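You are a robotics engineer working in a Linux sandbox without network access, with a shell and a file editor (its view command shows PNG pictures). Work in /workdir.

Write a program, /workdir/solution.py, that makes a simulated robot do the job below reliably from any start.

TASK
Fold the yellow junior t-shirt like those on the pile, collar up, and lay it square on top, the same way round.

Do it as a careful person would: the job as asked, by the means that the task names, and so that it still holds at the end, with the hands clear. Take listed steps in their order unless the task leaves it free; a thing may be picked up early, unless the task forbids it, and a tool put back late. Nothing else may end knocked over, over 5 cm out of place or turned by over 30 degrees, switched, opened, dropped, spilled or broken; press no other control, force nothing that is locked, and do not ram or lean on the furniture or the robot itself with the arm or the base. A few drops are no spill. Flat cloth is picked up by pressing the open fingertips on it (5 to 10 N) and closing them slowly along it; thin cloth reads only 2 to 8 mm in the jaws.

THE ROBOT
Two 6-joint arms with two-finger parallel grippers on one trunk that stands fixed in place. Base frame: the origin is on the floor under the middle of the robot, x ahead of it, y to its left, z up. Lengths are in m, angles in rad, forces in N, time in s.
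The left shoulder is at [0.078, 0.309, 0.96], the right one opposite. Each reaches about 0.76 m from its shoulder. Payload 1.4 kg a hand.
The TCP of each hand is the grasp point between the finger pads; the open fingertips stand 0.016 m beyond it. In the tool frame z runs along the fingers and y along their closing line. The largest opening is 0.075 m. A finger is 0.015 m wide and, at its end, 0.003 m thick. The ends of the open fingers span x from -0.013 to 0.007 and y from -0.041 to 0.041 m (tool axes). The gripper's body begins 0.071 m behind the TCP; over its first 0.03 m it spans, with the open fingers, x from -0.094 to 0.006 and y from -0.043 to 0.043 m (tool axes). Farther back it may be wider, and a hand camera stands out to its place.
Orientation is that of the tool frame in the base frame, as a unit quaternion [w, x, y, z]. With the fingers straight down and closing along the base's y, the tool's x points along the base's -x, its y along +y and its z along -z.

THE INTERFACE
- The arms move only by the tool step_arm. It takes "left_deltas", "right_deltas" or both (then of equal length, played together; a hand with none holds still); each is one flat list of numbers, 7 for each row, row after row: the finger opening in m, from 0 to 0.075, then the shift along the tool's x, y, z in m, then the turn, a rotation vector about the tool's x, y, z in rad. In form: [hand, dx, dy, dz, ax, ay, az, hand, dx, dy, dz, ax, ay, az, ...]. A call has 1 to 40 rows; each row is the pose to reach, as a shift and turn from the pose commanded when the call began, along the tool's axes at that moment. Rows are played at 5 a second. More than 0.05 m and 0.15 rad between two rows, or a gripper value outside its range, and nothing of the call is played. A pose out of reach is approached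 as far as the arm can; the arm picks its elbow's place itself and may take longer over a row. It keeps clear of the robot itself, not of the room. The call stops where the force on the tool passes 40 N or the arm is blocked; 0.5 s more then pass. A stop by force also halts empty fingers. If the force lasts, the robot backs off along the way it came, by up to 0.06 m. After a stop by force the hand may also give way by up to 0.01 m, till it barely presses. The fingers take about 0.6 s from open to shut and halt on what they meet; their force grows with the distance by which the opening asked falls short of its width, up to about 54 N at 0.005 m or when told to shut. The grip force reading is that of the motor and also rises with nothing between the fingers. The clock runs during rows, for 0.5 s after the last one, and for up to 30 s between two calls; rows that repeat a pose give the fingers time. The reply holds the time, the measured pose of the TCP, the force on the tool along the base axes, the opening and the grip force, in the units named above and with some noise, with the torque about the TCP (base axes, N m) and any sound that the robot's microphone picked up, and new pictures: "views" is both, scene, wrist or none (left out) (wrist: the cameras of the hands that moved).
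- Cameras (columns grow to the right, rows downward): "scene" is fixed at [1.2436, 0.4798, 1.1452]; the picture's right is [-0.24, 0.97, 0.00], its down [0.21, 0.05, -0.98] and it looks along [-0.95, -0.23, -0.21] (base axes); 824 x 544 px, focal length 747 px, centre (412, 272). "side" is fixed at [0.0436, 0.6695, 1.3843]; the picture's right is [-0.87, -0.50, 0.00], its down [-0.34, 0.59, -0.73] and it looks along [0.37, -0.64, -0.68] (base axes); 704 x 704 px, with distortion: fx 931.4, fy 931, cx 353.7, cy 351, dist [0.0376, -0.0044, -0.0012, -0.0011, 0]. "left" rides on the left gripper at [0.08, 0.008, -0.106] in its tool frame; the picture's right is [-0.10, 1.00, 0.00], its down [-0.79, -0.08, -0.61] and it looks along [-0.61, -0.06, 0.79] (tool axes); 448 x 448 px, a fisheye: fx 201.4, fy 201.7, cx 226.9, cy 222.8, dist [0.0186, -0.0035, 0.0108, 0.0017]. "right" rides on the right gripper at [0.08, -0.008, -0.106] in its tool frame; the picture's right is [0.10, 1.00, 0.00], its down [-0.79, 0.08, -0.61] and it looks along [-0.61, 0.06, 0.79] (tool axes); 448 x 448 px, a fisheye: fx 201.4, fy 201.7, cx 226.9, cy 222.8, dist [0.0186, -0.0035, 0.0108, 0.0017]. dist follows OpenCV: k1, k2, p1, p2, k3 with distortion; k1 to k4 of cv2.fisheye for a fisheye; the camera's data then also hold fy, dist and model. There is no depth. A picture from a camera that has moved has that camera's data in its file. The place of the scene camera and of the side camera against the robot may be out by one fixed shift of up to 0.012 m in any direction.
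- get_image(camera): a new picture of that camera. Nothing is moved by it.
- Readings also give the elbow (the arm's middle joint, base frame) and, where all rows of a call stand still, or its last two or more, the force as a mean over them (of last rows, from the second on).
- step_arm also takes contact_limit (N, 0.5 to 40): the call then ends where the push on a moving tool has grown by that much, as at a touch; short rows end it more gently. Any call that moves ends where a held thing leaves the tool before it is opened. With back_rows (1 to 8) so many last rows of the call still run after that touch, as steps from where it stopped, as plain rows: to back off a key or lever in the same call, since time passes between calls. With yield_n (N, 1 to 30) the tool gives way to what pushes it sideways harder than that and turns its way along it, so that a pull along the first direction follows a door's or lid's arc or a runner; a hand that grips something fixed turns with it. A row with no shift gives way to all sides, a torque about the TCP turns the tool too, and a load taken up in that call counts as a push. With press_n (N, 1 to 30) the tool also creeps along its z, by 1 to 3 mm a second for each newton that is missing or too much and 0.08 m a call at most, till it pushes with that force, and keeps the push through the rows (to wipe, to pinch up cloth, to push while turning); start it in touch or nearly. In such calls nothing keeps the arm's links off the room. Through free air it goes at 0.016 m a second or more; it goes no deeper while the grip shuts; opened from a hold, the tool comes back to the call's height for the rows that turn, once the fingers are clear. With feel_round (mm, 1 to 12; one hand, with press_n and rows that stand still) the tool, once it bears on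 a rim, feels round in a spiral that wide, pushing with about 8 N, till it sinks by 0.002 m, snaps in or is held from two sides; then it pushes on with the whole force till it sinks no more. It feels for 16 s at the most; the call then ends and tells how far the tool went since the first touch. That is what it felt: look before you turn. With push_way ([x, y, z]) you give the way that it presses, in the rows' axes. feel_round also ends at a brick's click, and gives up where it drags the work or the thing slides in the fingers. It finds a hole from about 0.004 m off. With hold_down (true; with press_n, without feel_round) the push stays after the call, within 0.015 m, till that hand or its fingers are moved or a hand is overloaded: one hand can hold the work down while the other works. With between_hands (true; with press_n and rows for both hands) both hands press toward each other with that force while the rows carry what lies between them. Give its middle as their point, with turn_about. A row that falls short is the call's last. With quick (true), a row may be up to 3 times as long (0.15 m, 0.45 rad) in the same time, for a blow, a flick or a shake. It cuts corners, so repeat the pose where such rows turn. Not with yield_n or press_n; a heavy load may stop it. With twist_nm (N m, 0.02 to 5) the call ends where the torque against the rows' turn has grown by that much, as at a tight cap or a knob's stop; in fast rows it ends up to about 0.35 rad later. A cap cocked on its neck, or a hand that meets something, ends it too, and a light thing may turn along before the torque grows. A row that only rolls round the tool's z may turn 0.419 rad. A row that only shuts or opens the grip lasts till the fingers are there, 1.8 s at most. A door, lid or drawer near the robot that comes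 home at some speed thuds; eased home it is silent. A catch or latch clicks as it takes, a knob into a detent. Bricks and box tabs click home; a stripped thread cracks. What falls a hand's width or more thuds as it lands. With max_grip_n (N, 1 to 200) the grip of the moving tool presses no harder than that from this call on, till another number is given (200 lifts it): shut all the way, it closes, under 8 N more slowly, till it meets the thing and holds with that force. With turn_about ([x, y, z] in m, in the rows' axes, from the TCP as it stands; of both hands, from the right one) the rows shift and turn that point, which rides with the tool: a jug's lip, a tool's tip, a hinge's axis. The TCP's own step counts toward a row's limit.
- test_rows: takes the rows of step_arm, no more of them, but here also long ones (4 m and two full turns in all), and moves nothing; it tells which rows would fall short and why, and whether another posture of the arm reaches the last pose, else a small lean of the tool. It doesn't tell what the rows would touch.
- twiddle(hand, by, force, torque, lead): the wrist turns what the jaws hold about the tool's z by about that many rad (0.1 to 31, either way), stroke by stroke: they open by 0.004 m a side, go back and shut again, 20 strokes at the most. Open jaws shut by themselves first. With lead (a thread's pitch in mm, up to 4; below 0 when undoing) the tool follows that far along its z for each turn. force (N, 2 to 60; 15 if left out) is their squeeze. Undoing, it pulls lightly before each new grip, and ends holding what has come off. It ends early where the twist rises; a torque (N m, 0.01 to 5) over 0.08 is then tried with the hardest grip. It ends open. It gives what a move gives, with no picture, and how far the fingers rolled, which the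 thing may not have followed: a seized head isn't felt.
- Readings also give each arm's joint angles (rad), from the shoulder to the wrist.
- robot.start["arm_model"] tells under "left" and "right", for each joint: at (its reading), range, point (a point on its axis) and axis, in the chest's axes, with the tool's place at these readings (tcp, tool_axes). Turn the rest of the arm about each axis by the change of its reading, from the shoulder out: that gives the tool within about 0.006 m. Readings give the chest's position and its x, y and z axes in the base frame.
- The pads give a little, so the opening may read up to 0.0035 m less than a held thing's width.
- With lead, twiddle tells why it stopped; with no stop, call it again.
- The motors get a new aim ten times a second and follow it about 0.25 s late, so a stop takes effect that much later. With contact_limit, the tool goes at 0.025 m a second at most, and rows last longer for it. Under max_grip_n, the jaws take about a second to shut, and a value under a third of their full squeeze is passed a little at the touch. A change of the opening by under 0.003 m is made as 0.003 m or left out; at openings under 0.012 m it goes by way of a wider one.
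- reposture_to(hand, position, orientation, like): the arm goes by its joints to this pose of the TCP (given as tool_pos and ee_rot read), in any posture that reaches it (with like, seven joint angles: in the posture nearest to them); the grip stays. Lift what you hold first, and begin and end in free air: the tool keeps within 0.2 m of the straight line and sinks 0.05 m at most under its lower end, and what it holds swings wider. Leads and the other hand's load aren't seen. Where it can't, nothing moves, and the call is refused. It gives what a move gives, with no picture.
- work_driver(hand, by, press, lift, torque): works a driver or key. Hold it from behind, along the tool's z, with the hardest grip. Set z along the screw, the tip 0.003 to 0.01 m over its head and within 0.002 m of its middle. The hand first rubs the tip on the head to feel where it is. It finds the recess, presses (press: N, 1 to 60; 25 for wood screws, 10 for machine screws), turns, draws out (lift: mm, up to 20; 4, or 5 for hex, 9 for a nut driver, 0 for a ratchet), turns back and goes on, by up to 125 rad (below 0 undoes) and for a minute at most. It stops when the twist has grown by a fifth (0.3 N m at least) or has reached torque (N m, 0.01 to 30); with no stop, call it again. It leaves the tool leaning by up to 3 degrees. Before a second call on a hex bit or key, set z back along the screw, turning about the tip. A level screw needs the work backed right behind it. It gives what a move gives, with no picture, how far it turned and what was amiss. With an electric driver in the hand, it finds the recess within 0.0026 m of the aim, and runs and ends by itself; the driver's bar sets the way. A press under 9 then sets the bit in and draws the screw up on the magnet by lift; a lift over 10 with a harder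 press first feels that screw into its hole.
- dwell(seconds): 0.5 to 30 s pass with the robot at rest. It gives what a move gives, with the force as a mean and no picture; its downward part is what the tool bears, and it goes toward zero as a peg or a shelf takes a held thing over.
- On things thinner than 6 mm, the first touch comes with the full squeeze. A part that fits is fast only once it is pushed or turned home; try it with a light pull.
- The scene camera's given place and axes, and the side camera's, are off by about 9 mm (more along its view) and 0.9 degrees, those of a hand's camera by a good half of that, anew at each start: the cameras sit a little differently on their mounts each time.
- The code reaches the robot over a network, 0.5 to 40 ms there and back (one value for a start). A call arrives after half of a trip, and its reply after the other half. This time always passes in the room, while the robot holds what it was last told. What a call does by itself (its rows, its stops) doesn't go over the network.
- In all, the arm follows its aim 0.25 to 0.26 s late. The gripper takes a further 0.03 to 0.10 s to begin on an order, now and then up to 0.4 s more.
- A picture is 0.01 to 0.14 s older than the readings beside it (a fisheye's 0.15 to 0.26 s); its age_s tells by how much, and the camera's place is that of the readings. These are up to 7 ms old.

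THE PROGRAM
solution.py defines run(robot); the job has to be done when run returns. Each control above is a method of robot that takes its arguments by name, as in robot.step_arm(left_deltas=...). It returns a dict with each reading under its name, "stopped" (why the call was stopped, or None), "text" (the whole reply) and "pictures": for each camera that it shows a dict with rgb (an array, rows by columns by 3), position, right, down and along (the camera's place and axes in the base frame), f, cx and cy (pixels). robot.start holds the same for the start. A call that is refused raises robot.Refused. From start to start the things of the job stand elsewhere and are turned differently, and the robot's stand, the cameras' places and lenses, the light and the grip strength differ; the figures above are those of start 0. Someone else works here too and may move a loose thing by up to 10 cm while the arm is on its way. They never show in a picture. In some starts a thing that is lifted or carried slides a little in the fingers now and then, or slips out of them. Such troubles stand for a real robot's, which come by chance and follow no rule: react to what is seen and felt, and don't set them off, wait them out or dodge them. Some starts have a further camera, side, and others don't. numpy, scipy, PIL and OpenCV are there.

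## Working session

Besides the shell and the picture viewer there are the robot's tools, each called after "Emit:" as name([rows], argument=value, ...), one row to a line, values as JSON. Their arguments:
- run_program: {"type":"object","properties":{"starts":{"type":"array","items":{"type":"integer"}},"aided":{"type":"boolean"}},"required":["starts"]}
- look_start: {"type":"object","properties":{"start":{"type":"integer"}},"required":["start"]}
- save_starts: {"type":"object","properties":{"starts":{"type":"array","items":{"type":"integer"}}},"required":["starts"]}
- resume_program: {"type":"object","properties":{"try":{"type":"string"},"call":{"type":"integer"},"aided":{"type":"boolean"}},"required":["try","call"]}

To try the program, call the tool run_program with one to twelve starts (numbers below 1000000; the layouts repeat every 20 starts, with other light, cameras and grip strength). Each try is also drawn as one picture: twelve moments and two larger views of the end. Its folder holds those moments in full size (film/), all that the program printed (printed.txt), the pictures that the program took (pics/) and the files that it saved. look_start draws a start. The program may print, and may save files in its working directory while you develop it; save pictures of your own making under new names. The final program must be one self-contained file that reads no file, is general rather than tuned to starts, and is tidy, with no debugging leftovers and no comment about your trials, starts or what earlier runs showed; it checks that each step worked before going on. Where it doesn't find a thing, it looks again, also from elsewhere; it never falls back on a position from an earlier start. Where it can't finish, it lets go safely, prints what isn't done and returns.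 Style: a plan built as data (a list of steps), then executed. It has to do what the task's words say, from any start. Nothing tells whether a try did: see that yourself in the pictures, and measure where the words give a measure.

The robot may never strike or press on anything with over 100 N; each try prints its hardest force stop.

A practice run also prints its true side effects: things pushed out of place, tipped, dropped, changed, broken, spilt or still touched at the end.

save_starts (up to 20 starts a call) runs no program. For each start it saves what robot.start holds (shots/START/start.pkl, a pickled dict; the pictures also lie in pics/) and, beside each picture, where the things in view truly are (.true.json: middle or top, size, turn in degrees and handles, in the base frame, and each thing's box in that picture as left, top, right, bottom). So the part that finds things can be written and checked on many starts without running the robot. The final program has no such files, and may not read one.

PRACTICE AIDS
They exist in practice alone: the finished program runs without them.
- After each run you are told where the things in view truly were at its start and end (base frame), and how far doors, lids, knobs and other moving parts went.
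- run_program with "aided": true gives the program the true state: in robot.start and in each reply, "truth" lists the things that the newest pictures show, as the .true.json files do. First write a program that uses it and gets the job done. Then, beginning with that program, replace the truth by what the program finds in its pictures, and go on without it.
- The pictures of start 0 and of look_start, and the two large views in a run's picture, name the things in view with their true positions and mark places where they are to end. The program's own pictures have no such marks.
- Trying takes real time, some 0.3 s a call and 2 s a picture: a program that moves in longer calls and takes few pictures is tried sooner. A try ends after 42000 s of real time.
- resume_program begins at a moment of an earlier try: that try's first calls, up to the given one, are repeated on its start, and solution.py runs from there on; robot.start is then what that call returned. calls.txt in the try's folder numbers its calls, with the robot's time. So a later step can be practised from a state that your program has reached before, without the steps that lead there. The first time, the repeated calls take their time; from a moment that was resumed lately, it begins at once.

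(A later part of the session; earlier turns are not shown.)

```bash
cd /workdir; cat src/e_push.py src/f_site.py
```

```text
# ---------------------------------------------------------------- sliding the pile

# A fingertip pushes on a face (0: toward the collar, then on round to the left), so far to the left
# of the pile's point of balance, over that distance.
Stroke = namedtuple("Stroke", "face side distance")
BALANCE = -0.008  # that point, from the pile's middle toward the collar
DEPTHS, SIDES_OF_FACE = HALF[[0, 1, 0, 1]] + [BALANCE, 0, -BALANCE, 0], np.array([0.054, 0.064, 0.054, 0.064])
GYRATION = 0.0061  # square of the radius at which the table's friction acts on the pile


def pushed(place, stroke, share=1.0):
    """Where a stroke, or a share of it, leaves the pile."""
    distance = share * stroke.distance
    swing = -distance * stroke.side / GYRATION
    way, heading = place.heading + stroke.face * np.pi / 2 + swing / 2, place.heading + swing
    chord = (distance * np.sinc(swing / 2 / np.pi))[..., None] * unit(way)
    return Place(place.middle + chord + BALANCE * (unit(place.heading) - unit(heading)), heading)


def contact(place, stroke):
    """Where the fingertip is when it touches the pile, and which way it pushes."""
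    way = place.heading + stroke.face * np.pi / 2
    offset = stroke.side[..., None] * unit(way + np.pi / 2) - DEPTHS[stroke.face][..., None] * unit(way)
    return place.middle + BALANCE * unit(place.heading) + offset, way


def misplacement(place, goal):
    return length(place.middle - goal.middle), abs(wrap(place.heading - goal.heading))


class Pusher:
    """Plans strokes on the pile's lowest shirt that take the pile to a goal."""

    # Without and with the folded shirt riding on it: the pile's top, the force that slides it, how near its goal it
    # should end, and how near to the arm's base and how far from it it can be pushed, by the angle between push and arm.
    ANGLES = rad([0, 30, 60, 90, 120, 150, 180])
    BARE = PILE_TOP + 0.003, 1.5, 0.03, [0.33, 0.25, 0.21, 0, 0, 0, 0], [0.715, 0.72, 0.685, 0.645, 0.56, 0.48, 0.41]
    LADEN = PILE_TOP + 0.04, 1.9, 0.022, [0.38, 0.3, 0.24, 0, 0, 0, 0], [0.715, 0.715, 0.67, 0.6, 0.5, 0.43, 0.38]
    CELL, CELLS = np.array([0.02, 0.02, rad(10)]), np.array([35, 41, 29])  # the grid of places round the goal
    HOPELESS, DRAGGING = 8.0, 2.0  # costs: of a pile that no strokes take to the goal, and of dragging it there instead
    # The corners of the closed fingertips, and the rest of the hand: fingers, body, rail, camera and wrist.
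    FINGERTIPS = np.column_stack(combinations([-0.005, 0.01], [-0.004, 0.004], [0.0]))
    HAND = np.array([(x, side * y, -z) for side in (-1, 1) for x, y, z in [
        *((x, y, z) for y, z in ((0.01, 0.02), (0.019, 0.04), (0.031, 0.055), (0.032, 0.08)) for x in (0.01, -0.005 - z)),
        (0.01, 0.043, 0.087), (-0.091, 0.043, 0.087), (-0.037, 0.068, 0.116), (-0.105, 0, 0.116),
        (0.075, 0.02, 0.1), (0.105, 0.02, 0.125), (-0.041, 0.04, 0.18)]])

    def __init__(self, arms, table, goal, load, obstacle=None, outward=False):
        """Work out, for a grid of places, the cost of getting to the goal from each, or outward from it to each."""
        self.arms, self.table, self.goal, self.obstacle = arms, table, goal, obstacle
        self.top, self.force, self.tolerance, *self.reach = load
        self.failed = []  # where strokes began that came to grief
        self.visited = []  # where the pile has been
        x, y, swing = combinations(*((np.arange(n) - n // 2) * cell for n, cell in zip(self.CELLS, self.CELL)))
        places = Place(goal.middle + np.column_stack([x, y, 0 * x]), goal.heading + swing)
        usable = np.nonzero((table.depth(places.middle) > 0.08) & (abs(places.middle[:, 0] - 0.5) < 0.26))[0]
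        moves = []
        for stroke in map(Stroke._make, zip(*self.strokes(7, [0.02, 0.04, 0.065, 0.095]))):
            costs = self.cost(pushed(select(places, usable), stroke, -1.0 * outward), stroke).min(0)
            starts = usable[np.isfinite(costs)]
            moves.append((starts.astype(np.int32), costs[np.isfinite(costs)].astype(np.float32),
                          self.cells(pushed(select(places, starts), stroke, -1.0 if outward else 1.0))))
        values = self.untidiness(places)
        for _ in range(14):
            self.values = ndimage.gaussian_filter(values.reshape(self.CELLS), 0.4)
            for starts, costs, ends in moves:
                values[starts] = np.minimum(values[starts], costs + self.lookup(ends))

    def strokes(self, sides, distances):
        """Strokes that keep well away from the pile's corners."""
        face, side, distance = combinations(np.arange(4), np.linspace(-1, 1, sides), distances)
        strokes = Stroke(face, side * SIDES_OF_FACE[face], distance)
        return select(strokes, abs(pushed(Place(0, 0), strokes).heading) < 0.85)

    def cells(self, places):
        offsets = np.column_stack([(places.middle - self.goal.middle)[:, :2], wrap(places.heading - self.goal.heading)])
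        return (offsets / self.CELL + self.CELLS // 2).T.astype(np.float32)

    def lookup(self, cells):
        return ndimage.map_coordinates(self.values, cells, order=1, cval=self.HOPELESS)

    def untidiness(self, place):
        """The cost of leaving the pile at a place."""
        away, askew = misplacement(place, self.goal)
        error = (away ** 2 + (0.12 * askew) ** 2) / self.tolerance ** 2
        return np.minimum(0.2 * error + 0.1 * error ** 2, self.HOPELESS)

    def remaining(self, places):
        """The cost of getting to the goal from each place."""
        return np.minimum(self.untidiness(places), self.lookup(self.cells(places)))

    def cost(self, place, stroke):
        """The cost of strokes for each hand."""
        margins, trespass = 1.0, 0.0
        for share in (0, 1):
            now = pushed(place, stroke, share)
            tip, way = contact(now, stroke)
            offsets = tip - [[at(self.arms[hand].base, 0)] for hand in HANDS]
            angles = abs(wrap(way - bearing(offsets)))
            near, far = (np.interp(angles, self.ANGLES, limits) for limits in self.reach)
            for margin in (self.table.depth(now.middle) - 0.08, self.table.depth(tip - 0.03 * unit(way)),
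                           tip[:, 0] - 0.245 - 0.11 * np.maximum(0, np.cos(way)), length(offsets) - near, far - length(offsets)):
                margins = np.minimum(margins, margin)
            if self.obstacle:
                points = np.concatenate([pile_points(now)[..., [0, 2, 6, 8], :], (tip - 0.03 * unit(way))[:, None]], 1)
                trespass += np.maximum(0, self.obstacle.depth(points).max(1) + 0.01)
        return np.where(margins < 0, np.inf,
                        0.13 + 10 * stroke.distance ** 2 + 6 * np.maximum(0, 0.02 - margins) + 10 * trespass)

    def drag_goal(self, place):
        """Where the pile is best drawn in to before it is pushed; that is where it is if strokes alone do better."""
        shifts = 0.02 * np.column_stack(combinations(np.arange(-9, 1), np.arange(-6, 7), [0]))
        shifts = shifts[abs(shifts[:, 1]) <= -shifts[:, 0]]
        places = Place(place.middle + shifts, np.full(len(shifts), place.heading))
        return places.middle[np.argmin(self.remaining(places) + self.DRAGGING * shifts.any(1) + 3 * length(shifts))]

    def next_stroke(self, place):
        """The best stroke, with the hand for it and its path; None if the pile is best left where it is."""
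        strokes = self.strokes(19, np.arange(0.018, 0.1, 0.011))
        ends = pushed(place, strokes)
        totals = self.cost(place, strokes) + self.remaining(ends)
        for away, askew in (misplacement(ends, earlier) for earlier in self.visited):
            totals += 0.25 * np.exp(-(away / 0.035) ** 2 - (askew / 0.3) ** 2)
        self.visited.append(place)
        for tip in self.failed:
            totals += length(contact(place, strokes)[0] - tip) < 0.04
        for side, index in zip(*np.unravel_index(np.argsort(totals, axis=None)[:150], totals.shape)):
            if totals[side, index] < self.untidiness(place):
                hand, stroke = HANDS[side], select(strokes, index)
                path = self.path(hand, place, stroke)
                if path:
                    return stroke, hand, path
        return None

    def postures(self, hand, tip, way, stroke):
        """Postures, with their costs, in which the closed fingers meet the pile steeply, and at its lowest shirt first."""
        arm = self.arms[hand]
        yaw, tilt, lean = combinations(rad(np.arange(-110, 111, 10)), rad([8, 14, 21, 28, 35, 43]), rad(np.arange(-50, 51, 10)))
        frames = spin(-tilt[:, None] * unit(way + np.pi / 2)) @ downward(bearing(tip - arm.base) + yaw, lean, way + np.pi / 2)
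        ends, body = (points @ frames.transpose(0, 2, 1) for points in (self.FINGERTIPS, self.HAND))
        leading = ends[np.arange(len(ends)), (ends @ unit(way)).argmax(1)]
        lowest = ends[..., 2].min(1)
        q, _ = solved = arm.solve(tip - np.column_stack([leading[:, :2], lowest]), frames)
        freedom = np.minimum(arm.freedom(*solved, arm.pose(q).tip, frames), 2.8 - q[:, 2])
        heights = body[..., 2] - lowest[:, None]
        behind = np.minimum(*((leading[:, None] - body) @ unit(way + error) for error in (-0.1, 0.1)))
        beside = abs(stroke.side + (body - leading[:, None]) @ unit(way + np.pi / 2)) - HALF[1 - stroke.face % 2] - 0.02
        clearance = np.minimum(np.max([TABLE + heights - self.top - 0.01, behind - 0.05 * heights, beside], 0),
                               heights - 0.006 + 0.1 * self.HAND[:, 2]).min(1)
        wedge = (behind / heights)[:, self.HAND[:, 2] == -0.02].min(1)
        fault = 40 * np.maximum(0, 0.08 - freedom) + 300 * np.maximum(0, -clearance)
        return q, fault + 0.2 * (1 + frames[:, 2, 2]) + 0.6 * np.maximum(0, wedge - 0.15) + 40 * (leading[:, 2] - lowest)

    def path(self, hand, place, stroke):
        """The hand's poses from before a stroke till after it, and the forces it exerts; None if it has none."""
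        tips, ways = contact(pushed(place, stroke, np.array([0, 0, 0.25, 0.5, 0.75, 1, 1])), stroke)
        ahead, loaded = np.array([[-0.025, 0, 0.003, 0.003, 0.003, 0.003, -0.02], [0, 0.3, 1, 1, 1, 1, 0]])
        layers = []
        for tip, way in zip(tips + ahead[:, None] * unit(ways) + TABLE * UP, ways):
            q, cost = self.postures(hand, tip, way, stroke)
            q, cost = q[cost < 1], cost[cost < 1]
            if not len(q):
                return None
            totals = cost[None] + (layers[-1][2][:, None] + ((q - layers[-1][0][:, None]) ** 2).sum(-1) if layers else 0)
            layers.append((q, totals.argmin(0), totals.min(0)))
        choice, path = layers[-1][2].argmin(), []
        for q, came_from, _ in layers[::-1]:
            path.insert(0, q[choice])
            choice = came_from[choice]
        if abs(np.diff(path, axis=0)).max() < 0.9:
            return self.arms[hand].pose(np.array(path)), self.force * loaded[:, None] * unit(ways)
        return None
# ---------------------------------------------------------------- where the shirt is laid

# A way of laying down what hangs from both hands, which stand abreast, from a place on that level;
# the last two fields give the area covered: its ends, and half its width at each.
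Laying = namedtuple("Laying", "width lean level path extent half_widths")
# A stop on its path. Distance ahead, height and the fingers' forward tilt are for both hands, or for the left and the right.
Stop = namedtuple("Stop", "ahead height tilt aside", defaults=(0, 0))

BY_SLEEVES = Laying(0.42, 10, TABLE, [(-0.04, 0.44, 0), (-0.08, 0.34, 0), (0.19, 0.07, 0), (0.23, 0.035, 0)], (0, 0.3), (0.2, 0.2))
BY_HEM = Laying(0.31, 10, TABLE, [(0.25, 0.47, 0), (0.4, 0.44, 0), (0.38, 0.38, 0), (0.03, 0.05, 0), (0, 0.02, 0)],
                (0, 0.4), (0.22, 0.22))
IN_HALF = Laying(0.28, 10, TABLE, [(0.12, 0.3), (0.175, 0.26), (0.145, 0.205), (0.1, 0.168), (0, 0.135, 10),
                                   (-0.085, 0.045, 20), (-0.11, 0.02, 22)], (-0.155, 0.14), (0.18, 0.24))
BY_SIDE = Laying(0.148, 23, TABLE, [(-0.09, 0.05, 0), (-0.02, 0.2, 0), (0.02, 0.36, 0)], None, None)
ON_PILE = Laying(0.157, 22, PILE_TOP, [
    (-0.05, 0.33, 45, 0.005), (-0.05, (0.29, 0.26), 45, 0.01), ((-0.01, -0.02), (0.25, 0.218), 50, 0.015),
    ((0.06, 0.07), (0.205, 0.192), 50, 0.015), ((0.114, 0.162), (0.162, 0.172), 50, 0.015),
    ((0.082, 0.105), 0.135, 50, 0.01), (0.03, 0.1, 52), (-0.03, 0.07, 55), (-0.07, 0.035, 55)], None, None)


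def waypoints(laying, place):
    path = []
    for stop in (Stop(*entry) for entry in laying.path):
        path.append({})
        for hand, ahead, height, tilt in zip(HANDS, *(np.broadcast_to(value, 2) for value in stop[:3])):
            middle = at(place.middle, laying.level) + turn(2, place.heading) @ [ahead, stop.aside, height]
            path[-1][hand] = abreast(middle, place.heading, laying.width, rad(laying.lean), rad(tilt))[hand]
    return path


def crosswise(place):
    """The same place, facing the shirt's right side."""
    return Place(place.middle, place.heading - np.pi / 2)


def side_grip(place):
    """The hands on the left fold line of the shirt folded in half."""
    return abreast(at(place.middle + FOLD_LINE * unit(place.heading + np.pi / 2), TABLE), place.heading - np.pi / 2,
                   0.14, rad(25))


def strain(motion, path, grip=None):
    """How hard it is for the arms to go along a path and to pinch with given poses."""
    costs = np.array([motion.choose(poses)[1] for poses in path])
    total = 0.04 * costs.sum() + np.maximum(0, costs - 3.2).sum() + costs[-1]
    if grip:
        joints, cost = motion.choose(grip, level=12)
        twists = [motion.arms[hand].pose(q).frame[:, 1] @ grip[hand].frame[:, 0] for hand, q in joints.items()]
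        total += 2 * cost + 6 * np.square(twists).sum()
    return total


def places(xs, ys, headings):
    x, y, heading = combinations(xs, ys, rad(headings))
    return Place(np.column_stack([x, y, 0 * x]), heading)


def overlap(laying, sites, pile):
    """How far the area covered at each site reaches into the pile's room."""
    local = (pile_points(pile) - sites.middle[:, None]) @ turn(2, sites.heading)
    inside = np.minimum(np.minimum(local[..., 0] - laying.extent[0], laying.extent[1] - local[..., 0]),
                        np.interp(local[..., 0], laying.extent, laying.half_widths) - abs(local[..., 1]))
    return np.maximum(0, inside.max(1) + 0.02)


def clear_of(pile, laying, site):
    """The site, moved ahead as far as the pile's true place calls for."""
    sites = Place(site.middle + np.outer(np.arange(0, 0.061, 0.01), unit(site.heading)), np.full(7, site.heading))
    return select(sites, overlap(laying, sites, pile).argmin())


def cheapest(costs, further):
    """The index whose cost, with its further cost, is the least."""
    best = np.inf, None
    for i in np.argsort(costs):
        if costs[i] < best[0]:
            best = min(best, (costs[i] + further(i), i))
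    return best[1]


def spreading_site(motion, table, piles, laying, borne, grip):
    """Where the shirt's near end is best laid: it needs the table from so far ahead, and is taken up so far ahead."""
    sites = places(np.arange(0.28, 0.56, 0.03), np.arange(-0.2, 0.33, 0.04), np.arange(-15, 61, 15))
    costs = 30 * np.maximum(0, -table.depth(rectangle(sites, borne, grip + 0.15, 0.19)).min(1))
    costs += sum(40 * overlap(laying, sites, pile) for pile in piles)
    costs += 3 * abs(sites.middle[:, 0] + grip - 0.36) + 4 * (sites.middle[:, 1] - 0.08) ** 2 + 0.6 * sites.heading ** 2

    def effort(i):
        site = select(sites, i)
        path = waypoints(laying, site)
        return strain(motion, [path[1], path[-1]],
                      abreast(at(site.middle + grip * unit(site.heading), TABLE), site.heading, 0.28, rad(10)))

    return select(sites, cheapest(costs, effort))


def folding_sites(motion, table, way_out, way_back):
    """Places for the shirt folded in half and for the pile beside it, where both arms work best."""
    halves = places(np.arange(0.44, 0.59, 0.035), np.arange(-0.08, 0.19, 0.03), [35, 45, 55])
    overhang = np.maximum(0, -table.depth(rectangle(halves, -0.1, 0.2, 0.14)).min(1))
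    half_costs = 30 * overhang
    for i in np.nonzero(overhang < 0.04)[0]:
        site = select(halves, i)
        half_costs[i] += strain(motion, [waypoints(IN_HALF, site)[k] for k in (1, -1)], side_grip(site))
    half_costs[overhang >= 0.04] = np.inf
    piles = places(np.arange(0.37, 0.62, 0.03), np.arange(-0.36, 0.37, 0.02), [50, 60, 70, 80, 90])
    fetching = np.minimum(way_out.remaining(piles), Pusher.DRAGGING + 3 * misplacement(piles, way_out.goal)[0])
    pile_costs = (fetching + way_back.remaining(piles)) / 2 + 2 * (piles.middle[:, 1] > 0)
    pile_costs[table.depth(piles.middle) < 0.09] = np.inf
    pairs = np.array([half_costs + 40 * overlap(IN_HALF, halves, pile) for pile in map(Place._make, zip(*piles))])
    pile_costs += pairs.min(1)
    best = np.inf, None
    for i in np.argsort(pile_costs):
        if pile_costs[i] < best[0]:
            middle, heading = crosswise(select(piles, i))
            path = waypoints(ON_PILE, Place(middle + turn(2, heading) @ [0.006, -0.013, 0], heading))  # with reach to spare
            best = min(best, (pile_costs[i] + strain(motion, [path[k] for k in (0, 4, -1)]), i))
    return select(halves, pairs[best[1]].argmin()), select(piles, best[1])
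```

```bash
cd /workdir; cat src/g_job.py src/h_plan.py; cat dev/devrun.py; cat dev/build.py
```

```text
# ---------------------------------------------------------------- the job

# Where the right hand looks round at first (the left mirrors it): fingertip, yaw, tilt, way of the tilt.
SURVEY = [((0.42, -0.14, 0.97), 0, 0, 0), ((0.50, -0.26, 0.98), 95, 15, 0), ((0.56, -0.24, 1.08), 15, 50, 15),
          ((0.60, -0.20, 0.95), -60, 35, 10), ((0.33, -0.20, 0.93), 50, 20, 100), ((0.42, -0.36, 0.97), -105, 0, 0),
          ((0.42, -0.42, 0.99), -15, 20, -105)]


# How cloth is pinched (lean of the fingers, their opening) and drawn taut (step in width, pull on the hands).
Hold = namedtuple("Hold", "lean jaws stride tension")
SLEEVES, HEM, SIDES = Hold(36, 0.05, 0.05, 0.028), Hold(10, 0.035, 0.03, 0.02), Hold(10, 0.032, 0.02, 0.018)
ANY_CLOTH, FOUR_LAYERS = 0.0009, 0.005  # the least that the shut jaws read
ONE_EDGE = 0.0055  # and the most
STEEP, PRESS = 0.62, 8.0  # to drag the pile: how far from the arm's base the fingertips still grip it, and their force


class Job:
    log = hook = staticmethod(lambda *a: None)  # DEV

    def __init__(self, robot):
        self.motion = Motion(robot)
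        self.arms = self.motion.arms
        self.lenses = {hand: Lens(robot.start["pictures"][hand], self.arms[hand].pose(self.motion.reading(hand)))
                       for hand in HANDS}
        self.calibration = Calibration(self.arms)
        self.table = self.shirt = None  # outlines
        self.middle, self.heading = None, 0.0  # where the loose shirt lies
        self.pile = self.home = None  # where the pile is, and where it belongs
        self.half_site = self.pile_site = None  # where the shirt is folded in half, and the pile waits for it
        self.way_back = None  # plans the pushes that take the pile home
        self.top_print = None  # once the shirt is on the pile: the pile's place as seen from the shirt's
        self.failures = 0  # how often the present step has failed

    # ---- looking

    def photograph(self, joints, hands=None):
        """Go to these joints and take a picture with each of the hands."""
        self.motion.jaws.update(dict.fromkeys(joints, Lens.JAWS))
        self.motion.glide(joints, hold=2, views="wrist")
        readings = {hand: self.motion.reading(hand) for hand in HANDS}
        views = [View(hand, self.lenses[hand], self.motion.reply["pictures"][hand]["rgb"], readings, self.arms)
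                 for hand in hands or joints]
        self.calibration.place(views)
        for view in views:
            self.calibration.add(view)
        return views

    def look(self, points, spots):
        """Look at points from above a spot for each hand; a hand with none keeps out of the way."""
        options = {hand: self.lenses[hand].vantages(self.arms[hand], points, spot) for hand, spot in spots.items()}
        return self.photograph(self.motion.pick({**self.motion.parking(), **options})[0], spots)

    def nearer_hand(self, point):
        return min(HANDS, key=lambda hand: length(point - self.arms[hand].base))

    def tie(self, sights, z):
        for part in (1, 2):
            self.calibration.tie([sight.view for sight in sights], [sight[part] for sight in sights], z)
        self.calibration.fit()

    def look_everywhere(self):
        views = []
        for tip, yaw, tilt, toward in SURVEY:
            poses = {hand: Pose(np.array(tip) * [1, side, 1] + 0.03 * self.failures * UP,
                                downward(rad(side * yaw + 10 * self.failures), rad(tilt), rad(side * toward)))
                     for hand, side in zip(HANDS, (-1, 1))}
            views += self.photograph(self.motion.choose(poses)[0])
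        self.calibration.fit()
        return views

    def survey(self):
        """Look all round: find the arms' errors, the pile, the table and the loose shirt."""
        views = self.look_everywhere()
        sights = agreeing(prints(views, PRINT_LEVEL, (0.4, 0), 1.0), PRINT_LEVEL)
        if not sights:
            raise Setback("the pile is not in sight")
        self.tie(sights, PRINT_LEVEL)
        self.pile = place_of(sights, PRINT_LEVEL)
        self.table = find_table(views, self.pile.middle)
        self.middle = Shape(views, Plot(self.pile.middle, 0.7, 0.004), self.table, self.pile).middle
        self.find_pile(both=True)
        self.choose_sites()

    def choose_sites(self):
        self.way_back = Pusher(self.arms, self.table, self.pile, Pusher.LADEN)
        way_out = Pusher(self.arms, self.table, self.pile, Pusher.BARE, outward=True)
        self.half_site, self.pile_site = folding_sites(self.motion, self.table, way_out, self.way_back)

    def look_round(self, reach):
        """Look at the loose shirt from four sides."""
        points = at(self.middle, TABLE) + np.vstack([reach * unit(np.arange(8) * np.pi / 4), np.zeros(3)])
        self.calibration.forget_shirts()
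        views = []
        for way in rad([45, 135]):
            views += self.look(points, {"left": self.middle + 0.14 * unit(way), "right": self.middle - 0.14 * unit(way)})
        self.calibration.fit()
        return views

    def find_shirt(self, reach, z=None):
        """Find the loose shirt's outline; if its print shows on the level z, give the place that it tells."""
        views = self.look_round(reach)
        sights = agreeing(prints(views, z, self.middle, 0.18), z) if z else []
        sights = [sight for sight in sights if length(at(sight.view.ground(sight.flag, z), 0) - self.pile.middle) > 0.12]
        if sights:
            self.tie(sights, z)
        try:
            self.shirt = Shape(views, Plot(self.middle, 0.4, 0.002), self.table, self.pile)
        except Setback:
            self.middle = Shape(self.look_everywhere(), Plot(self.middle, 0.8, 0.004), self.table, self.pile).middle
            raise
        self.middle = self.shirt.middle
        return self.shirt.squared(place_of(sights, z)) if sights else None

    # ---- the shirt

    def take(self, spots, jaws, least=ANY_CLOTH, most=np.inf):
        """Pinch the cloth at a spot for each hand; gives the poses taken."""
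        spots, cost = self.motion.levelled(spots, Outline(pile_points(self.pile)))
        self.log('   take cost %.2f' % cost)
        if cost > 6:
            raise Setback("the hands cannot reach the shirt")
        self.motion.pinch(spots, jaws)
        self.log('   took', [self.motion.opening(hand) for hand in HANDS])
        if min(self.motion.opening(hand) for hand in spots) < least:
            raise Setback("a hand got too little cloth")
        if max(self.motion.opening(hand) for hand in spots) > most:
            raise Setback("a hand got too much cloth")
        return spots

    def carry(self, path, **options):
        """Move the cloth that the hands hold."""
        try:
            self.motion.carry(path, **options)
        except Setback as setback:
            raise Crumpled(setback) from setback
        if min(self.motion.opening(hand) for hand in path[0]) < ANY_CLOTH:
            raise Crumpled("the cloth slipped out of a hand")

    def hang_and_lay(self, left, right, hold, laying, site):
        """Pinch the cloth at two spots, lift it, draw it taut by feel, and lay it down."""
        width = length(left - right)
        spots = abreast(at((left + right) / 2, TABLE), bearing(left - right) - np.pi / 2, width, rad(hold.lean))
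        spots = self.take(spots, hold.jaws, most=ONE_EDGE + 0.001 * self.failures)
        path = [{hand: Pose(tip + height * UP, frame) for hand, (tip, frame) in spots.items()} for height in (0.02, 0.14)]
        while width < 0.56:
            self.carry(path + waypoints(laying._replace(width=width), site)[:1])
            excess = self.motion.tension() - hold.tension
            self.log('   width %.3f tension %.3f' % (width, excess + hold.tension))
            if excess > -0.008:
                width -= np.clip(excess / 0.6, -0.02, 0.04)
                break
            path, width = [], width + hold.stride
        self.hook('hang')
        self.carry(waypoints(laying._replace(width=width), site))
        self.motion.let_go(HANDS)
        self.laid(laying, site)

    def laid(self, laying, site):
        self.middle, self.heading = site.middle + np.mean(laying.extent) * unit(site.heading), site.heading

    def open_site(self):
        return spreading_site(self.motion, self.table, [self.pile], BY_SLEEVES, -0.02, 0.02)

    def open_out(self):
        """Hang the shirt up by its sleeves, and lay it down with the hem toward the robot."""
        seen = self.find_shirt(0.12 if self.shirt is None else 0.2, TABLE + 0.008 if self.shirt else None)
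        self.hook('heap')
        inset, cuff = (0.011, 0.005, 0.017, 0.023)[self.failures], self.shirt.cuff()
        if seen and self.shirt.area > 0.05:
            spots = [self.shirt.outermost(seen.heading + way) - 2 * inset * unit(seen.heading + way) for way in (1.4, -1.4)]
        else:
            corner, along, inward = cuff or (self.shirt.farthest(self.middle), 0, 0)
            far = self.shirt.farthest(corner)
            way = (corner - far) / length(corner - far)
            spots = corner + (0.03 * along + 0.017 * inward if cuff else -inset * way), far + inset * way
        self.hang_and_lay(*sorted(spots, key=lambda spot: -spot[1]), SLEEVES, BY_SLEEVES, self.open_site())

    def spread(self):
        """Hang the shirt up by its hem, and lay it out flat with the collar away from the robot."""
        site = spreading_site(self.motion, self.table, [self.pile, self.pile_site], BY_HEM, 0.08, 0.19)
        self.find_shirt(0.18)
        self.hook('hem')
        left, right = self.shirt.end(self.heading)
        if length(left - right) < 0.2:
            raise Crumpled("the hem does not lie open")
        across = (left - right) / length(left - right)
        inward, inset = np.cross(across, UP), 0.02 + 0.006 * self.failures
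        self.hang_and_lay(left + inset * (inward - across), right + inset * (inward + across), HEM, BY_HEM, site)

    def find_print(self, reach, z):
        seen = self.find_shirt(reach, z)
        self.hook('print')
        if not seen:
            raise Crumpled("the print does not show")
        return seen

    def fold_in_half(self):
        """Lift the shirt by the line across its middle, and lay it down with the collar half on top."""
        middle, heading = seen = self.find_print(0.2, TABLE + 0.005)
        line = crosswise(Place(middle - 0.124 * unit(heading), heading))
        edges = np.array(self.shirt.span(line, 0.02))
        self.log('   flat', seen, edges, self.shirt.covers(seen, -0.26, 0.055, 0.135), self.shirt.area)
        if self.shirt.covers(seen, -0.26, 0.055, 0.135) < 0.98 - 0.02 * self.failures or np.ptp(edges) > 0.37:
            raise Crumpled("the shirt does not lie flat")
        self.hang_and_lay(*(line.middle + edge * unit(line.heading) for edge in edges + [0.022, -0.022]),
                          SIDES, IN_HALF, clear_of(self.pile, IN_HALF, self.half_site))

    def fold_onto_pile(self):
        """Lift the shirt by one fold line, so that this side falls behind, and lay it on the pile over the other."""
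        self.find_pile(both=True)
        seen = self.find_print(0.17, TABLE + 0.015)
        back, front = self.shirt.span(seen, 0.08)
        self.log('   half', seen, back, front, self.shirt.span(seen, 0.2), self.shirt.covers(seen, back + 0.012, 0.05, 0.135))
        if not 0.195 < np.ptp(self.shirt.span(seen, 0.2)) < 0.26 or self.shirt.covers(seen, back + 0.012, 0.05, 0.135) < 0.96:
            raise Crumpled("the shirt is not folded in half")
        edge = self.shirt.span(Place(seen.middle + FOLD_LINE * unit(seen.heading + np.pi / 2), seen.heading), 0.02)[0]
        grip = edge + 0.091 - 0.005 * self.failures
        self.log('   edge %.3f' % edge)
        held = Place(seen.middle + grip * unit(seen.heading), seen.heading)
        goal = Place(self.pile.middle + (grip - (front + back) / 2 + 0.014) * unit(self.pile.heading), self.pile.heading)
        path = waypoints(ON_PILE, crosswise(goal))
        self.take(side_grip(held), 0.074, FOUR_LAYERS - 0.0004 * self.failures)
        self.carry(waypoints(BY_SIDE, crosswise(held)) + path[:1])
        self.hook('hang')
        self.carry(path[1:], speed=0.11, exact=True)
        self.motion.let_go(HANDS, 0.025)
        self.middle, self.top_print = self.pile.middle, (np.zeros(3), 0.0)

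    def inspect(self):
        """Look how the folded shirt lies on the pile; gives the spots where it stands up."""
        z, views = PILE_TOP + 0.025, self.look_round(0.15)
        sights = agreeing(prints(views, z, self.middle, 0.1), z)
        self.hook('laid')
        if not sights:
            raise Setback("the print does not show")
        seen = place_of(sights, z)
        self.top_print = (self.pile.middle - seen.middle) @ turn(2, seen.heading), wrap(self.pile.heading - seen.heading)
        self.log('   top print', self.top_print)
        return bulges(views, self.pile)

    def pat_down(self):
        """Pat the folded shirt till it lies even."""
        for _ in range(2):
            spots = self.inspect()
            self.log('   bulges', [np.round((spot - self.pile.middle) @ turn(2, self.pile.heading) * 1000)[:2] for spot in spots])
            if not spots:
                return
            for spot in spots[:5]:
                self.motion.pat(at(spot, PILE_TOP + 0.004), Outline(pile_points(self.pile)))
        self.inspect()

    def free_hands(self):
        """Lay down what the hands still hold, let go and rise."""
        shut = [hand for hand in HANDS if self.motion.jaws[hand] == 0]
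        holding = [hand for hand in shut if self.motion.opening(hand) >= ANY_CLOTH]
        if any(self.motion.height(hand) > TABLE + 0.11 for hand in holding):
            site, width = self.open_site(), length(self.motion.pose("left").tip - self.motion.pose("right").tip)
            self.motion.rise(HANDS)
            self.motion.carry(waypoints(BY_SLEEVES._replace(width=width), site))
            self.laid(BY_SLEEVES, site)
        if shut:
            self.motion.let_go(shut)
        self.motion.rise(HANDS)

    # ---- the pile

    def find_pile(self, both=False):
        """Look where the pile has got to, from further sides if need be."""
        z = PRINT_LEVEL if self.top_print is None else PILE_TOP + 0.02
        middle, hand = self.pile.middle, self.nearer_hand(self.pile.middle)
        points = rectangle(self.pile, -0.09, 0.04, 0.07) + z * UP
        self.calibration.forget_shirts()
        for aside in ([0, 0, 0], [0.1, -0.08, 0], [-0.1, -0.08, 0], [0, 0.12, 0]):
            views = self.look(points, {hand: middle + aside})
            if both:
                views += self.look(points, {other(hand): middle + aside})
            sights = agreeing(prints(views, z, middle, 0.18), z)
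            if sights:
                if len(sights) > 1 and self.top_print is None:
                    self.tie(sights, z)
                seen = place_of(sights, z)
                offset, swing = self.top_print or (np.zeros(3), 0)
                self.pile = Place(seen.middle + turn(2, seen.heading) @ offset, seen.heading + swing)
                return
        raise Setback("the pile is not in sight")

    def push_pile(self, pusher):
        """Push the pile, stroke by stroke, till no stroke takes it nearer to its goal."""
        if self.failures:
            self.find_pile()
        for _ in range(18):
            best = pusher.next_stroke(self.pile)
            if not best:
                break
            stroke, hand, path = best
            pusher.failed.append(contact(self.pile, stroke)[0])
            self.motion.push(hand, *path)
            pusher.failed.pop()
            self.pile = pushed(self.pile, stroke)
            self.log('   stroke', hand, stroke, self.pile)
            self.find_pile()
            self.hook('pushed')
        away, askew = misplacement(self.pile, pusher.goal)
        if away > 0.045 or askew > rad(25):
            raise Setback("the pile is not where it should be")

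    def drag_pile(self, goal):
        """Press on the pile as near to its middle as steep fingers reach, and draw it a little way toward a point."""
        hand, top = self.nearer_hand(self.pile.middle), Outline(pile_points(self.pile))
        outward, way = self.pile.middle - at(self.arms[hand].base, 0), unit(bearing(goal - self.pile.middle))
        point = at(self.pile.middle - max(0, 1 - STEEP / length(outward)) * outward, PILE_TOP)
        distances = np.arange(0.02, 0.07, 0.005)
        distances = distances[top.depth(point + np.outer(distances, way)) > 0.022]  # fingers that slip stay on the pile
        if len(distances):
            distance = min(distances[-1], length(goal - self.pile.middle))
            spots, _ = self.motion.levelled({hand: Pose(point, downward(bearing(outward)))}, top)
            self.log('    drag', hand, distance, np.degrees(np.arccos(-spots[hand].frame[2, 2])))
            self.motion.drag(hand, spots[hand], way, distance, PRESS)
            self.pile = self.pile._replace(middle=self.pile.middle + distance * way)
            self.find_pile()
            self.hook('pushed')

    def fetch_pile(self):
        """Slide the pile to where both hands can lay the shirt on it."""
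        if self.home is None:
            before = self.pile
            self.find_pile()
            self.home = self.pile
            if misplacement(before, self.home)[0] > 0.015:
                self.choose_sites()
        self.find_shirt(0.2)
        pusher = Pusher(self.arms, self.table, self.pile_site, Pusher.BARE, Outline(flat(self.shirt.rim[::25])))
        goal = pusher.drag_goal(self.pile)
        for _ in range(6):
            if length(goal - self.pile.middle) > 0.025:
                self.drag_pile(goal)
        self.push_pile(pusher)

    def return_pile(self):
        if self.home:
            self.push_pile(self.way_back)
# ---------------------------------------------------------------- the plan

Step = namedtuple("Step", "name action tries")
PLAN = [
    Step("find the pile and the loose shirt", Job.survey, 3),
    Step("open the shirt out", Job.open_out, 4),
    Step("spread the shirt flat", Job.spread, 4),
    Step("slide the pile to where both hands reach it", Job.fetch_pile, 3),
    Step("fold the shirt in half", Job.fold_in_half, 4),
    Step("fold its sides under and lay it on the pile", Job.fold_onto_pile, 4),
    Step("pat the folded shirt even", Job.pat_down, 2),
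    Step("slide the pile back to its place", Job.return_pile, 3),
]
ANEW, TIDY_UP = 1, len(PLAN) - 1  # the steps to go on with when the shirt is crumpled, and when a step is given up


def run(robot):
    job = Job(robot)
    execute(job)  # DEV


def execute(job, number=0):  # DEV
    robot = job.motion.robot  # DEV
    failures, undone = dict.fromkeys(PLAN, 0), []
    number = 0
    while number < len(PLAN):
        step = PLAN[number]
        job.failures = failures[step]
        job.log('>>', step.action.__name__)
        try:
            step.action(job)
            number += 1
        except (Setback, robot.Refused) as setback:
            print(f"Could not {step.name}: {setback}")
            job.log('>> SETBACK', repr(setback))
            job.hook('setback')
            failures[step] += 1
            if failures[step] == step.tries:
                undone += PLAN[number:max(TIDY_UP, number + 1)]
                number = max(TIDY_UP, number + 1)
            elif isinstance(setback, Crumpled):
                number = ANEW
            try:
                job.free_hands()
            except (Setback, robot.Refused) as trouble:
                print(f"Could not lay the shirt down: {trouble}")
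    print("Not done: " + "; ".join(step.name for step in undone) if undone else "The shirt lies folded on the pile.")
"""dev only: checkpoints and logging around the job"""
import sys,os,glob,pickle,copyreg,time,traceback; sys.path.insert(0,'/workdir/dev')
import main
from main import *
from spy import Spy,log
np.set_printoptions(precision=3,suppress=True,linewidth=200)
def P(p): return '(%.3f %.3f %.0f)'%(*p.middle[:2],np.degrees(wrap(p.heading)))
def truth(job):
    T=job.motion.robot.truth or []
    sh=[t for t in T if t['name'].startswith('yellow')]; pl=sorted([t for t in T if t['name'].startswith('folded')],key=lambda t:-t['centre'][2])
    return (sh[0] if sh else None),(Place(at(pl[0]['centre'],0),rad(pl[0]['yaw']+90)) if pl else None)
class Pk(pickle.Pickler):
    def __init__(s,f,keep): super().__init__(f); s.keep=keep
    def reducer_override(s,o):
        if isinstance(o,Spy): return (type(None),())
        if isinstance(o,View) and not any(o is k for k in s.keep): return (copyreg._reconstructor,(View,object,None),{k:v for k,v in o.__dict__.items() if k not in('rgb','clear','yellow','red','green')})
        return NotImplemented
def key(r): return '%.1f_%.3f_%.3f'%(r['clock'],r['left_tool_pos'][0],r['right_tool_pos'][1])
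def save(job,tag,extra=None,keep=8):
    r=job.motion.reply; job.motion.reply={k:v for k,v in r.items() if k!='pictures'}
    with open(f'ck_{tag}_{key(r)}.pkl','wb') as f: Pk(f,job.calibration.views[-keep:]).dump((job,extra,job.motion.robot.n,job.motion.robot.truth))
    job.motion.reply=r; log(f'== CK {tag} call {job.motion.robot.n} t={r["clock"]}')
def start(robot):
    spy=Spy(robot)
    if robot.start['clock']==0: return Job(spy),None
    s=os.getcwd().split('_start')[1]; c=[]
    for f in glob.glob(f'/workdir/runs/*_start{s}/ck_*.pkl'):
        t,x,y=map(float,f[:-4].split('_')[-3:]); c.append((abs(t-robot.start['clock'])*.002+abs(x-robot.start['left_tool_pos'][0])+abs(y-robot.start['right_tool_pos'][1]),-os.path.getmtime(f),f))
    d,_,f=min(c); job,extra,spy.n,_=pickle.load(open(f,'rb')); log('resumed',f,d)
    job.motion.robot=spy; job.motion.reply=robot.start
    return job,extra
def load(run,tag):
    f=sorted(glob.glob(f'/workdir/runs/{run}/ck_{tag}_*.pkl'),key=os.path.getmtime)[-1]; job,extra,n,T=pickle.load(open(f,'rb'))
    class R: truth=T
    for a in job.arms.values():
        if len(a.errors)==18: a.errors=np.r_[a.errors,0,0,0]; a.nominal_base=a.__dict__.pop('base')
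    job.motion.robot=R; return job,extra
def L(job): return [(*t['centre'][:2],(t['yaw']+270)%360-180) for t in sorted([t for t in job.motion.robot.truth if t['name'].startswith('folded')],key=lambda t:-t['centre'][2])]
def layers(job): return ' '.join('(%.3f %.3f %.0f)'%l for l in L(job))

def brief(job):
    sh,_=truth(job)
    return 'open %.2f hem %s sleeves %s neck %s'%(sh['lies_open'],*[np.array(sh['own_corners'])[k:k+2].tolist() for k in(0,2)],sh['neck'])+' corners %s top %s'%(sh['corners'],sh['top_z']) if sh else '-'
def hook(job,tag):
    if tag=='hang': job.motion.robot.get_image(camera='scene')
    elif tag=='setback': job.motion.robot.get_image(camera='scene'); return
    elif tag=='pushed': log('  pile',P(job.pile),'true',layers(job)); return
    else: log('  truth',brief(job),'pile',P(job.pile),layers(job))
    job.count=getattr(job,'count',0)+1; save(job,tag+(str(job.count) if tag=='hang' else ''),keep=4)
Job.log=Motion.log=staticmethod(log); Job.hook=hook

def steps(job,*names):
    try:
        for n in names: log('>>',n); getattr(job,n)()
        log('>> done')
    except Exception as e:
        log('>> FAILED',repr(e),traceback.format_exc()[-600:])
    import resource; log('mem',resource.getrusage(0).ru_maxrss//1024,'cpu',round(time.process_time()))
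def number(): return int(os.getcwd().split('_start')[1].split('_')[0])

def go(job,first=0):
    job.__dict__.setdefault('failures',0)
    try: execute(job,first); log('>> done')
    except Exception as e: log('>> CRASH',repr(e),traceback.format_exc()[-900:])
    log('  final',brief(job),layers(job))

def snap(m):
    for c in HANDS: m.robot.get_image(camera=c)
def closeups():
    take,lg=Job.take,Motion.let_go
    def take2(s,*a,**k): take(s,*a,**k); snap(s.motion)
    def let_go(m,hands,*a): snap(m); lg(m,hands,*a); snap(m)
    Job.take=take2; Motion.let_go=let_go

def lay(job,path,film=False,speed=.11,width=.16,lean=20,**kw):
    """from the 'hang' checkpoint of the last fold"""
    m=job.motion; mid=(m.pose('left').tip+m.pose('right').tip)/2; u=unit(job.pile.heading)
    goal=Place(job.pile.middle+((mid-job.pile.middle)@u)*u,job.pile.heading)
    W=[waypoints(Laying(width,lean,PILE_TOP,[p[:3]],(0,0),0),crosswise(Place(goal.middle+(p[3] if len(p)>3 else 0)*u,goal.heading)))[0] for p in path]
    for part in ([[w] for w in W] if film else [W]):
        job.carry(part,speed=speed,exact=True,**kw)
        if film:
            m.robot.get_image(camera='scene')
            log('   at',*[np.round((m.arms[h].pose(m.reached(h)).tip-at(job.pile.middle,PILE_TOP))@turn(2,job.pile.heading-np.pi/2),3) for h in HANDS],*[np.round(np.degrees(np.arcsin(m.pose(h).frame[:,2]@unit(job.pile.heading-np.pi/2)))) for h in HANDS])
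    m.let_go(HANDS,.025); job.middle,job.top_print=job.pile.middle,(np.zeros(3),0.); job.inspect()
def runno(): return int(os.path.basename(os.getcwd()).split('_')[0])
def report(m,paths):
    for h,(p,f) in paths.items():
        w=bearing(p.tip[1]-p.tip[0]); T=[t for t in m.trace if t[0]==h]; e=np.array([t[1]-t[2] for t in T])
        W=bearing(np.array([f[max(1,min(k,5))] for k in range(7)])) if len(paths)==1 else np.full(7,w)
        ends=Pusher.FINGERTIPS@p.frame[3].T; lead=ends[(ends@unit(W[3])).argmax()]; z=p.frame[3][:,2]; I=lambda v:np.round(np.asarray(v)).astype(int).tolist()
        log('    how',dict(z=I(e[:6,2]*1e3),al=I((e*unit(W)).sum(1)[:6]*1e3),lead=I((lead[2]-ends[:,2].min())*1e3),tilt=I(np.degrees(np.arctan2(z@unit(W[3]),-z[2]))),lean=I(np.degrees(np.arctan2(z@unit(W[3]+np.pi/2),-z[2]))),cam=I(np.degrees(wrap(bearing(-p.frame[3][:,0]*-1)-W[3]))),end=I(T[5][1][:2]*1e3)))
Motion.report=report
"""join src/*.py into dev/main.py (with dev hooks) and dev/final.py (without)"""
import glob,re
s='\n\n'.join(open(f).read() for f in sorted(glob.glob('/workdir/src/*.py')))
open('/workdir/dev/main.py','w').write(s.replace("    number = 0\n    while number","    while number"))
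s=s.replace('  # DEV\n\n\ndef execute','  # DEV\ndef execute')
s=''.join(l for l in s.splitlines(True) if not re.search(r'# DEV|(self|job)\.(log|hook)\(',l))
s=re.sub(r'(class \w+:\n)\n',r'\1',s)
open('/workdir/dev/final.py','w').write(s)
```

```bash
cd /workdir; for d in runs/095_*; do echo $d; grep -E "final|SETBACK" $d/log.txt | cut -c1-400; done; ls runs/095_start116 | head -50; cat dev/laid.py
```

```text
runs/095_start103
  final open 0.28 hem [[0.615, -0.533, 0.804], [0.606, -0.566, 0.811]] sleeves [[0.589, -0.529, 0.803], [0.535, -0.579, 0.814]] neck [0.646, -0.553, 0.801] corners [[0.458, -0.411, 0.821], [0.415, -0.556, 0.812], [0.61, -0.645, 0.809], [0.662, -0.467, 0.808]] top 0.833 (0.532 -0.529 -17) (0.530 -0.532 -16) (0.533 -0.536 -16)
runs/095_start104
  final open 0.31 hem [[0.686, 0.011, 0.806], [0.761, -0.041, 0.807]] sleeves [[0.698, -0.072, 0.815], [0.674, 0.005, 0.816]] neck [0.755, 0.022, 0.8] corners [[0.655, 0.064, 0.812], [0.561, -0.096, 0.801], [0.693, -0.213, 0.822], [0.825, -0.05, 0.802]] top 0.841 (0.683 -0.076 54) (0.683 -0.072 55) (0.689 -0.072 55)
runs/095_start106
>> SETBACK Setback('a hand got too little cloth')
  final open 0.28 hem [[0.733, 0.097, 0.806], [0.752, 0.039, 0.812]] sleeves [[0.711, 0.052, 0.803], [0.71, 0.041, 0.823]] neck [0.77, 0.072, 0.804] corners [[0.551, 0.057, 0.83], [0.631, -0.098, 0.818], [0.808, -0.019, 0.812], [0.738, 0.146, 0.815]] top 0.839 (0.679 0.016 25) (0.680 0.013 26) (0.685 0.011 26)
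runs/095_start107
  final open 0.29 hem [[0.67, -0.317, 0.812], [0.654, -0.362, 0.809]] sleeves [[0.644, -0.325, 0.803], [0.587, -0.369, 0.817]] neck [0.695, -0.342, 0.809] corners [[0.499, -0.22, 0.813], [0.458, -0.373, 0.825], [0.666, -0.451, 0.806], [0.699, -0.258, 0.814]] top 0.831 (0.579 -0.336 -14) (0.578 -0.341 -13) (0.580 -0.343 -10)
runs/095_start110
>> SETBACK Setback('a move ended early (stopped in row 4 (left hand): the arm was blocked (hand on something outside); the commanded pose is now the measured one)')
  final open 0.30 hem [[0.521, -0.255, 0.804], [0.514, -0.324, 0.805]] sleeves [[0.487, -0.281, 0.803], [0.465, -0.334, 0.812]] neck [0.548, -0.289, 0.799] corners [[0.531, -0.193, 0.808], [0.327, -0.212, 0.816], [0.327, -0.386, 0.823], [0.542, -0.402, 0.813]] top 0.835 (0.428 -0.304 -1) (0.428 -0.305 -1) (0.431 -0.309 -1)
runs/095_start113
  final open 0.29 hem [[0.585, -0.13, 0.804], [0.585, -0.197, 0.809]] sleeves [[0.547, -0.133, 0.803], [0.538, -0.189, 0.813]] neck [0.621, -0.167, 0.804] corners [[0.429, -0.034, 0.82], [0.387, -0.2, 0.819], [0.587, -0.256, 0.822], [0.627, -0.069, 0.815]] top 0.831 (0.510 -0.149 -11) (0.509 -0.156 -10) (0.512 -0.160 -11)
runs/095_start114
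  final open 0.31 hem [[0.339, -0.385, 0.812], [0.36, -0.44, 0.809]] sleeves [[0.352, -0.41, 0.803], [0.325, -0.455, 0.812]] neck [0.412, -0.393, 0.79] corners [[0.379, -0.314, 0.804], [0.166, -0.349, 0.816], [0.195, -0.517, 0.811], [0.426, -0.499, 0.801]] top 0.829 (0.294 -0.429 11) (0.296 -0.423 12) (0.296 -0.423 13)
runs/095_start116
>> SETBACK Crumpled(Setback('a move ended early (stopped in row 19 (right hand): the held thing left the tool; the commanded pose is now the measured one)'))
>> SETBACK Setback('the hands cannot reach the shirt')
>> SETBACK Setback('the hands cannot reach the shirt')
>> SETBACK Setback('the hands cannot reach the shirt')
>> SETBACK Setback('the hands cannot reach the shirt')
  final open 0.26 hem [[0.463, 0.296, 0.747], [0.309, 0.327, 0.75]] sleeves [[0.318, 0.214, 0.745], [0.528, 0.27, 0.743]] neck [0.415, 0.239, 0.742] corners [[0.309, 0.327, 0.75], [0.308, 0.194, 0.749], [0.59, 0.166, 0.773], [0.616, 0.207, 0.77]] top 0.794 (0.470 -0.337 -8) (0.469 -0.343 -7) (0.474 -0.347 -8)
runs/095_start118
  final open 0.28 hem [[0.641, -0.042, 0.804], [0.719, -0.066, 0.812]] sleeves [[0.653, -0.076, 0.803], [0.687, -0.111, 0.818]] neck [0.682, -0.045, 0.807] corners [[0.588, 0.003, 0.806], [0.533, -0.196, 0.816], [0.696, -0.241, 0.822], [0.778, -0.063, 0.811]] top 0.842 (0.650 -0.128 74) (0.653 -0.131 75) (0.659 -0.129 73)
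runs/095_start119
  final open 0.32 hem [[0.514, -0.452, 0.81], [0.48, -0.516, 0.81]] sleeves [[0.472, -0.463, 0.81], [0.457, -0.506, 0.818]] neck [0.549, -0.512, 0.798] corners [[0.391, -0.325, 0.812], [0.305, -0.464, 0.826], [0.486, -0.597, 0.809], [0.583, -0.419, 0.809]] top 0.832 (0.440 -0.460 -27) (0.438 -0.456 -26) (0.438 -0.459 -26)
runs/095_start124
  final open 0.30 hem [[0.714, 0.012, 0.804], [0.758, -0.037, 0.804]] sleeves [[0.719, -0.059, 0.803], [0.728, -0.084, 0.818]] neck [0.756, 0.009, 0.802] corners [[0.678, 0.059, 0.814], [0.56, -0.109, 0.826], [0.699, -0.214, 0.816], [0.828, -0.067, 0.809]] top 0.836 (0.690 -0.087 52) (0.689 -0.083 53) (0.694 -0.082 52)
runs/095_start126
  final open 0.30 hem [[0.73, 0.087, 0.806], [0.775, 0.023, 0.813]] sleeves [[0.706, 0.057, 0.803], [0.722, 0.014, 0.811]] neck [0.763, 0.069, 0.804] corners [[0.55, 0.042, 0.821], [0.651, -0.1, 0.816], [0.833, 0.004, 0.807], [0.717, 0.164, 0.802]] top 0.838 (0.685 0.017 32) (0.688 0.012 34) (0.694 0.010 33)
calls.txt
ck_hang2_76.2_0.349_-0.045.pkl
ck_hang4_111.9_0.517_-0.023.pkl
ck_heap_228.2_0.438_-0.053.pkl
ck_heap_239.4_0.336_0.117.pkl
ck_heap_250.7_0.343_0.108.pkl
ck_heap_257.6_0.340_0.109.pkl
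ck_heap_53.5_0.415_-0.094.pkl
ck_hem_91.5_0.368_0.079.pkl
ck_print_195.6_0.406_-0.006.pkl
film
film.png
log.txt
pics
printed.txt
solution.py
#!/usr/bin/env python3
"""laid.py MODE size rundirs: top views (collar up) of the half-folded (h), laid (l) state, raw pictures (r); prints sizes against the pile"""
from devrun import *
from geo import sheet
def top(v,place,z,R,n=400):
    a=np.linspace(R,-R,n); g=np.stack(np.meshgrid(a,a,[0.],indexing='ij'),-1)[:,:,0]@turn(2,place.heading).T+at(place.middle,z)
    return v.sample(v.rgb,g).astype('u1'),lambda p:tuple(((R-((np.array(p)[:3]-at(place.middle,0))@turn(2,place.heading))[1::-1])/(2*R)*(n-1)).astype(int).tolist())
def rel(p,pl): return np.round((np.array(p)-at(pl.middle,PILE_TOP))@turn(2,pl.heading)*1e3).astype(int).tolist()
if __name__=='__main__':
  ims=[]; mode=sys.argv[1]
  for run in sys.argv[3:]:
    if '_' not in run: runs=[os.path.basename(d) for d in sorted(glob.glob(f'/workdir/runs/{int(run):03d}_start*'))]
    else: runs=[run]
    for run in runs:
      for k in mode:
        try: job,_=load(run,{'h':'print','l':'laid','r':'laid','L':'laid','R':'laid'}[k])
        except IndexError: continue
        sh,pl=truth(job); V=job.calibration.views[-4:]; V=sorted(V,key=lambda v:length(at(v.position-job.middle,0)))
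        if k in'rR':
            for v in (V if k=='R' else V[-1:]):
                c=v.pixels(at(pl.middle,.8)); ims.append(cv2.resize(cv2.getRectSubPix(v.rgb,(230,230),tuple(map(float,c))),(400,400),interpolation=cv2.INTER_CUBIC))
            continue
        place=Place(job.middle,job.half_site.heading) if k=='h' else pl
        for v in V[:2 if k=='L' else 1]:
            im,px=top(v,place,.755 if k=='h' else .825,.25 if k=='h' else .16)
            if k!='h': cv2.polylines(im,[np.array([px(p) for p in pile_points(pl)[[0,2,8,6]]])],True,(255,0,255),1)
            for p,c in zip(list(sh['own_corners'])+[sh['neck']],[(0,0,0),(0,0,0),(255,0,0),(0,0,255),(255,255,255)]): cv2.circle(im,px(p),3,c,-1)
            for p in sh['corners']: cv2.circle(im,px(p),3,(0,255,255),1)
            cv2.putText(im,run.replace('_start','/'),(5,18),0,.6,(255,255,255),2); ims.append(im)
        if k in 'lL': print(run,'mid',rel(sh['centre'],pl),'size',sh.get('size'),'yaw',sh.get('yaw'),'corners',[rel(p,pl) for p in sh['corners']],'top',sh['top_z'])
  sheet(ims,4,'/workdir/v/s.png',int(sys.argv[2]))
```

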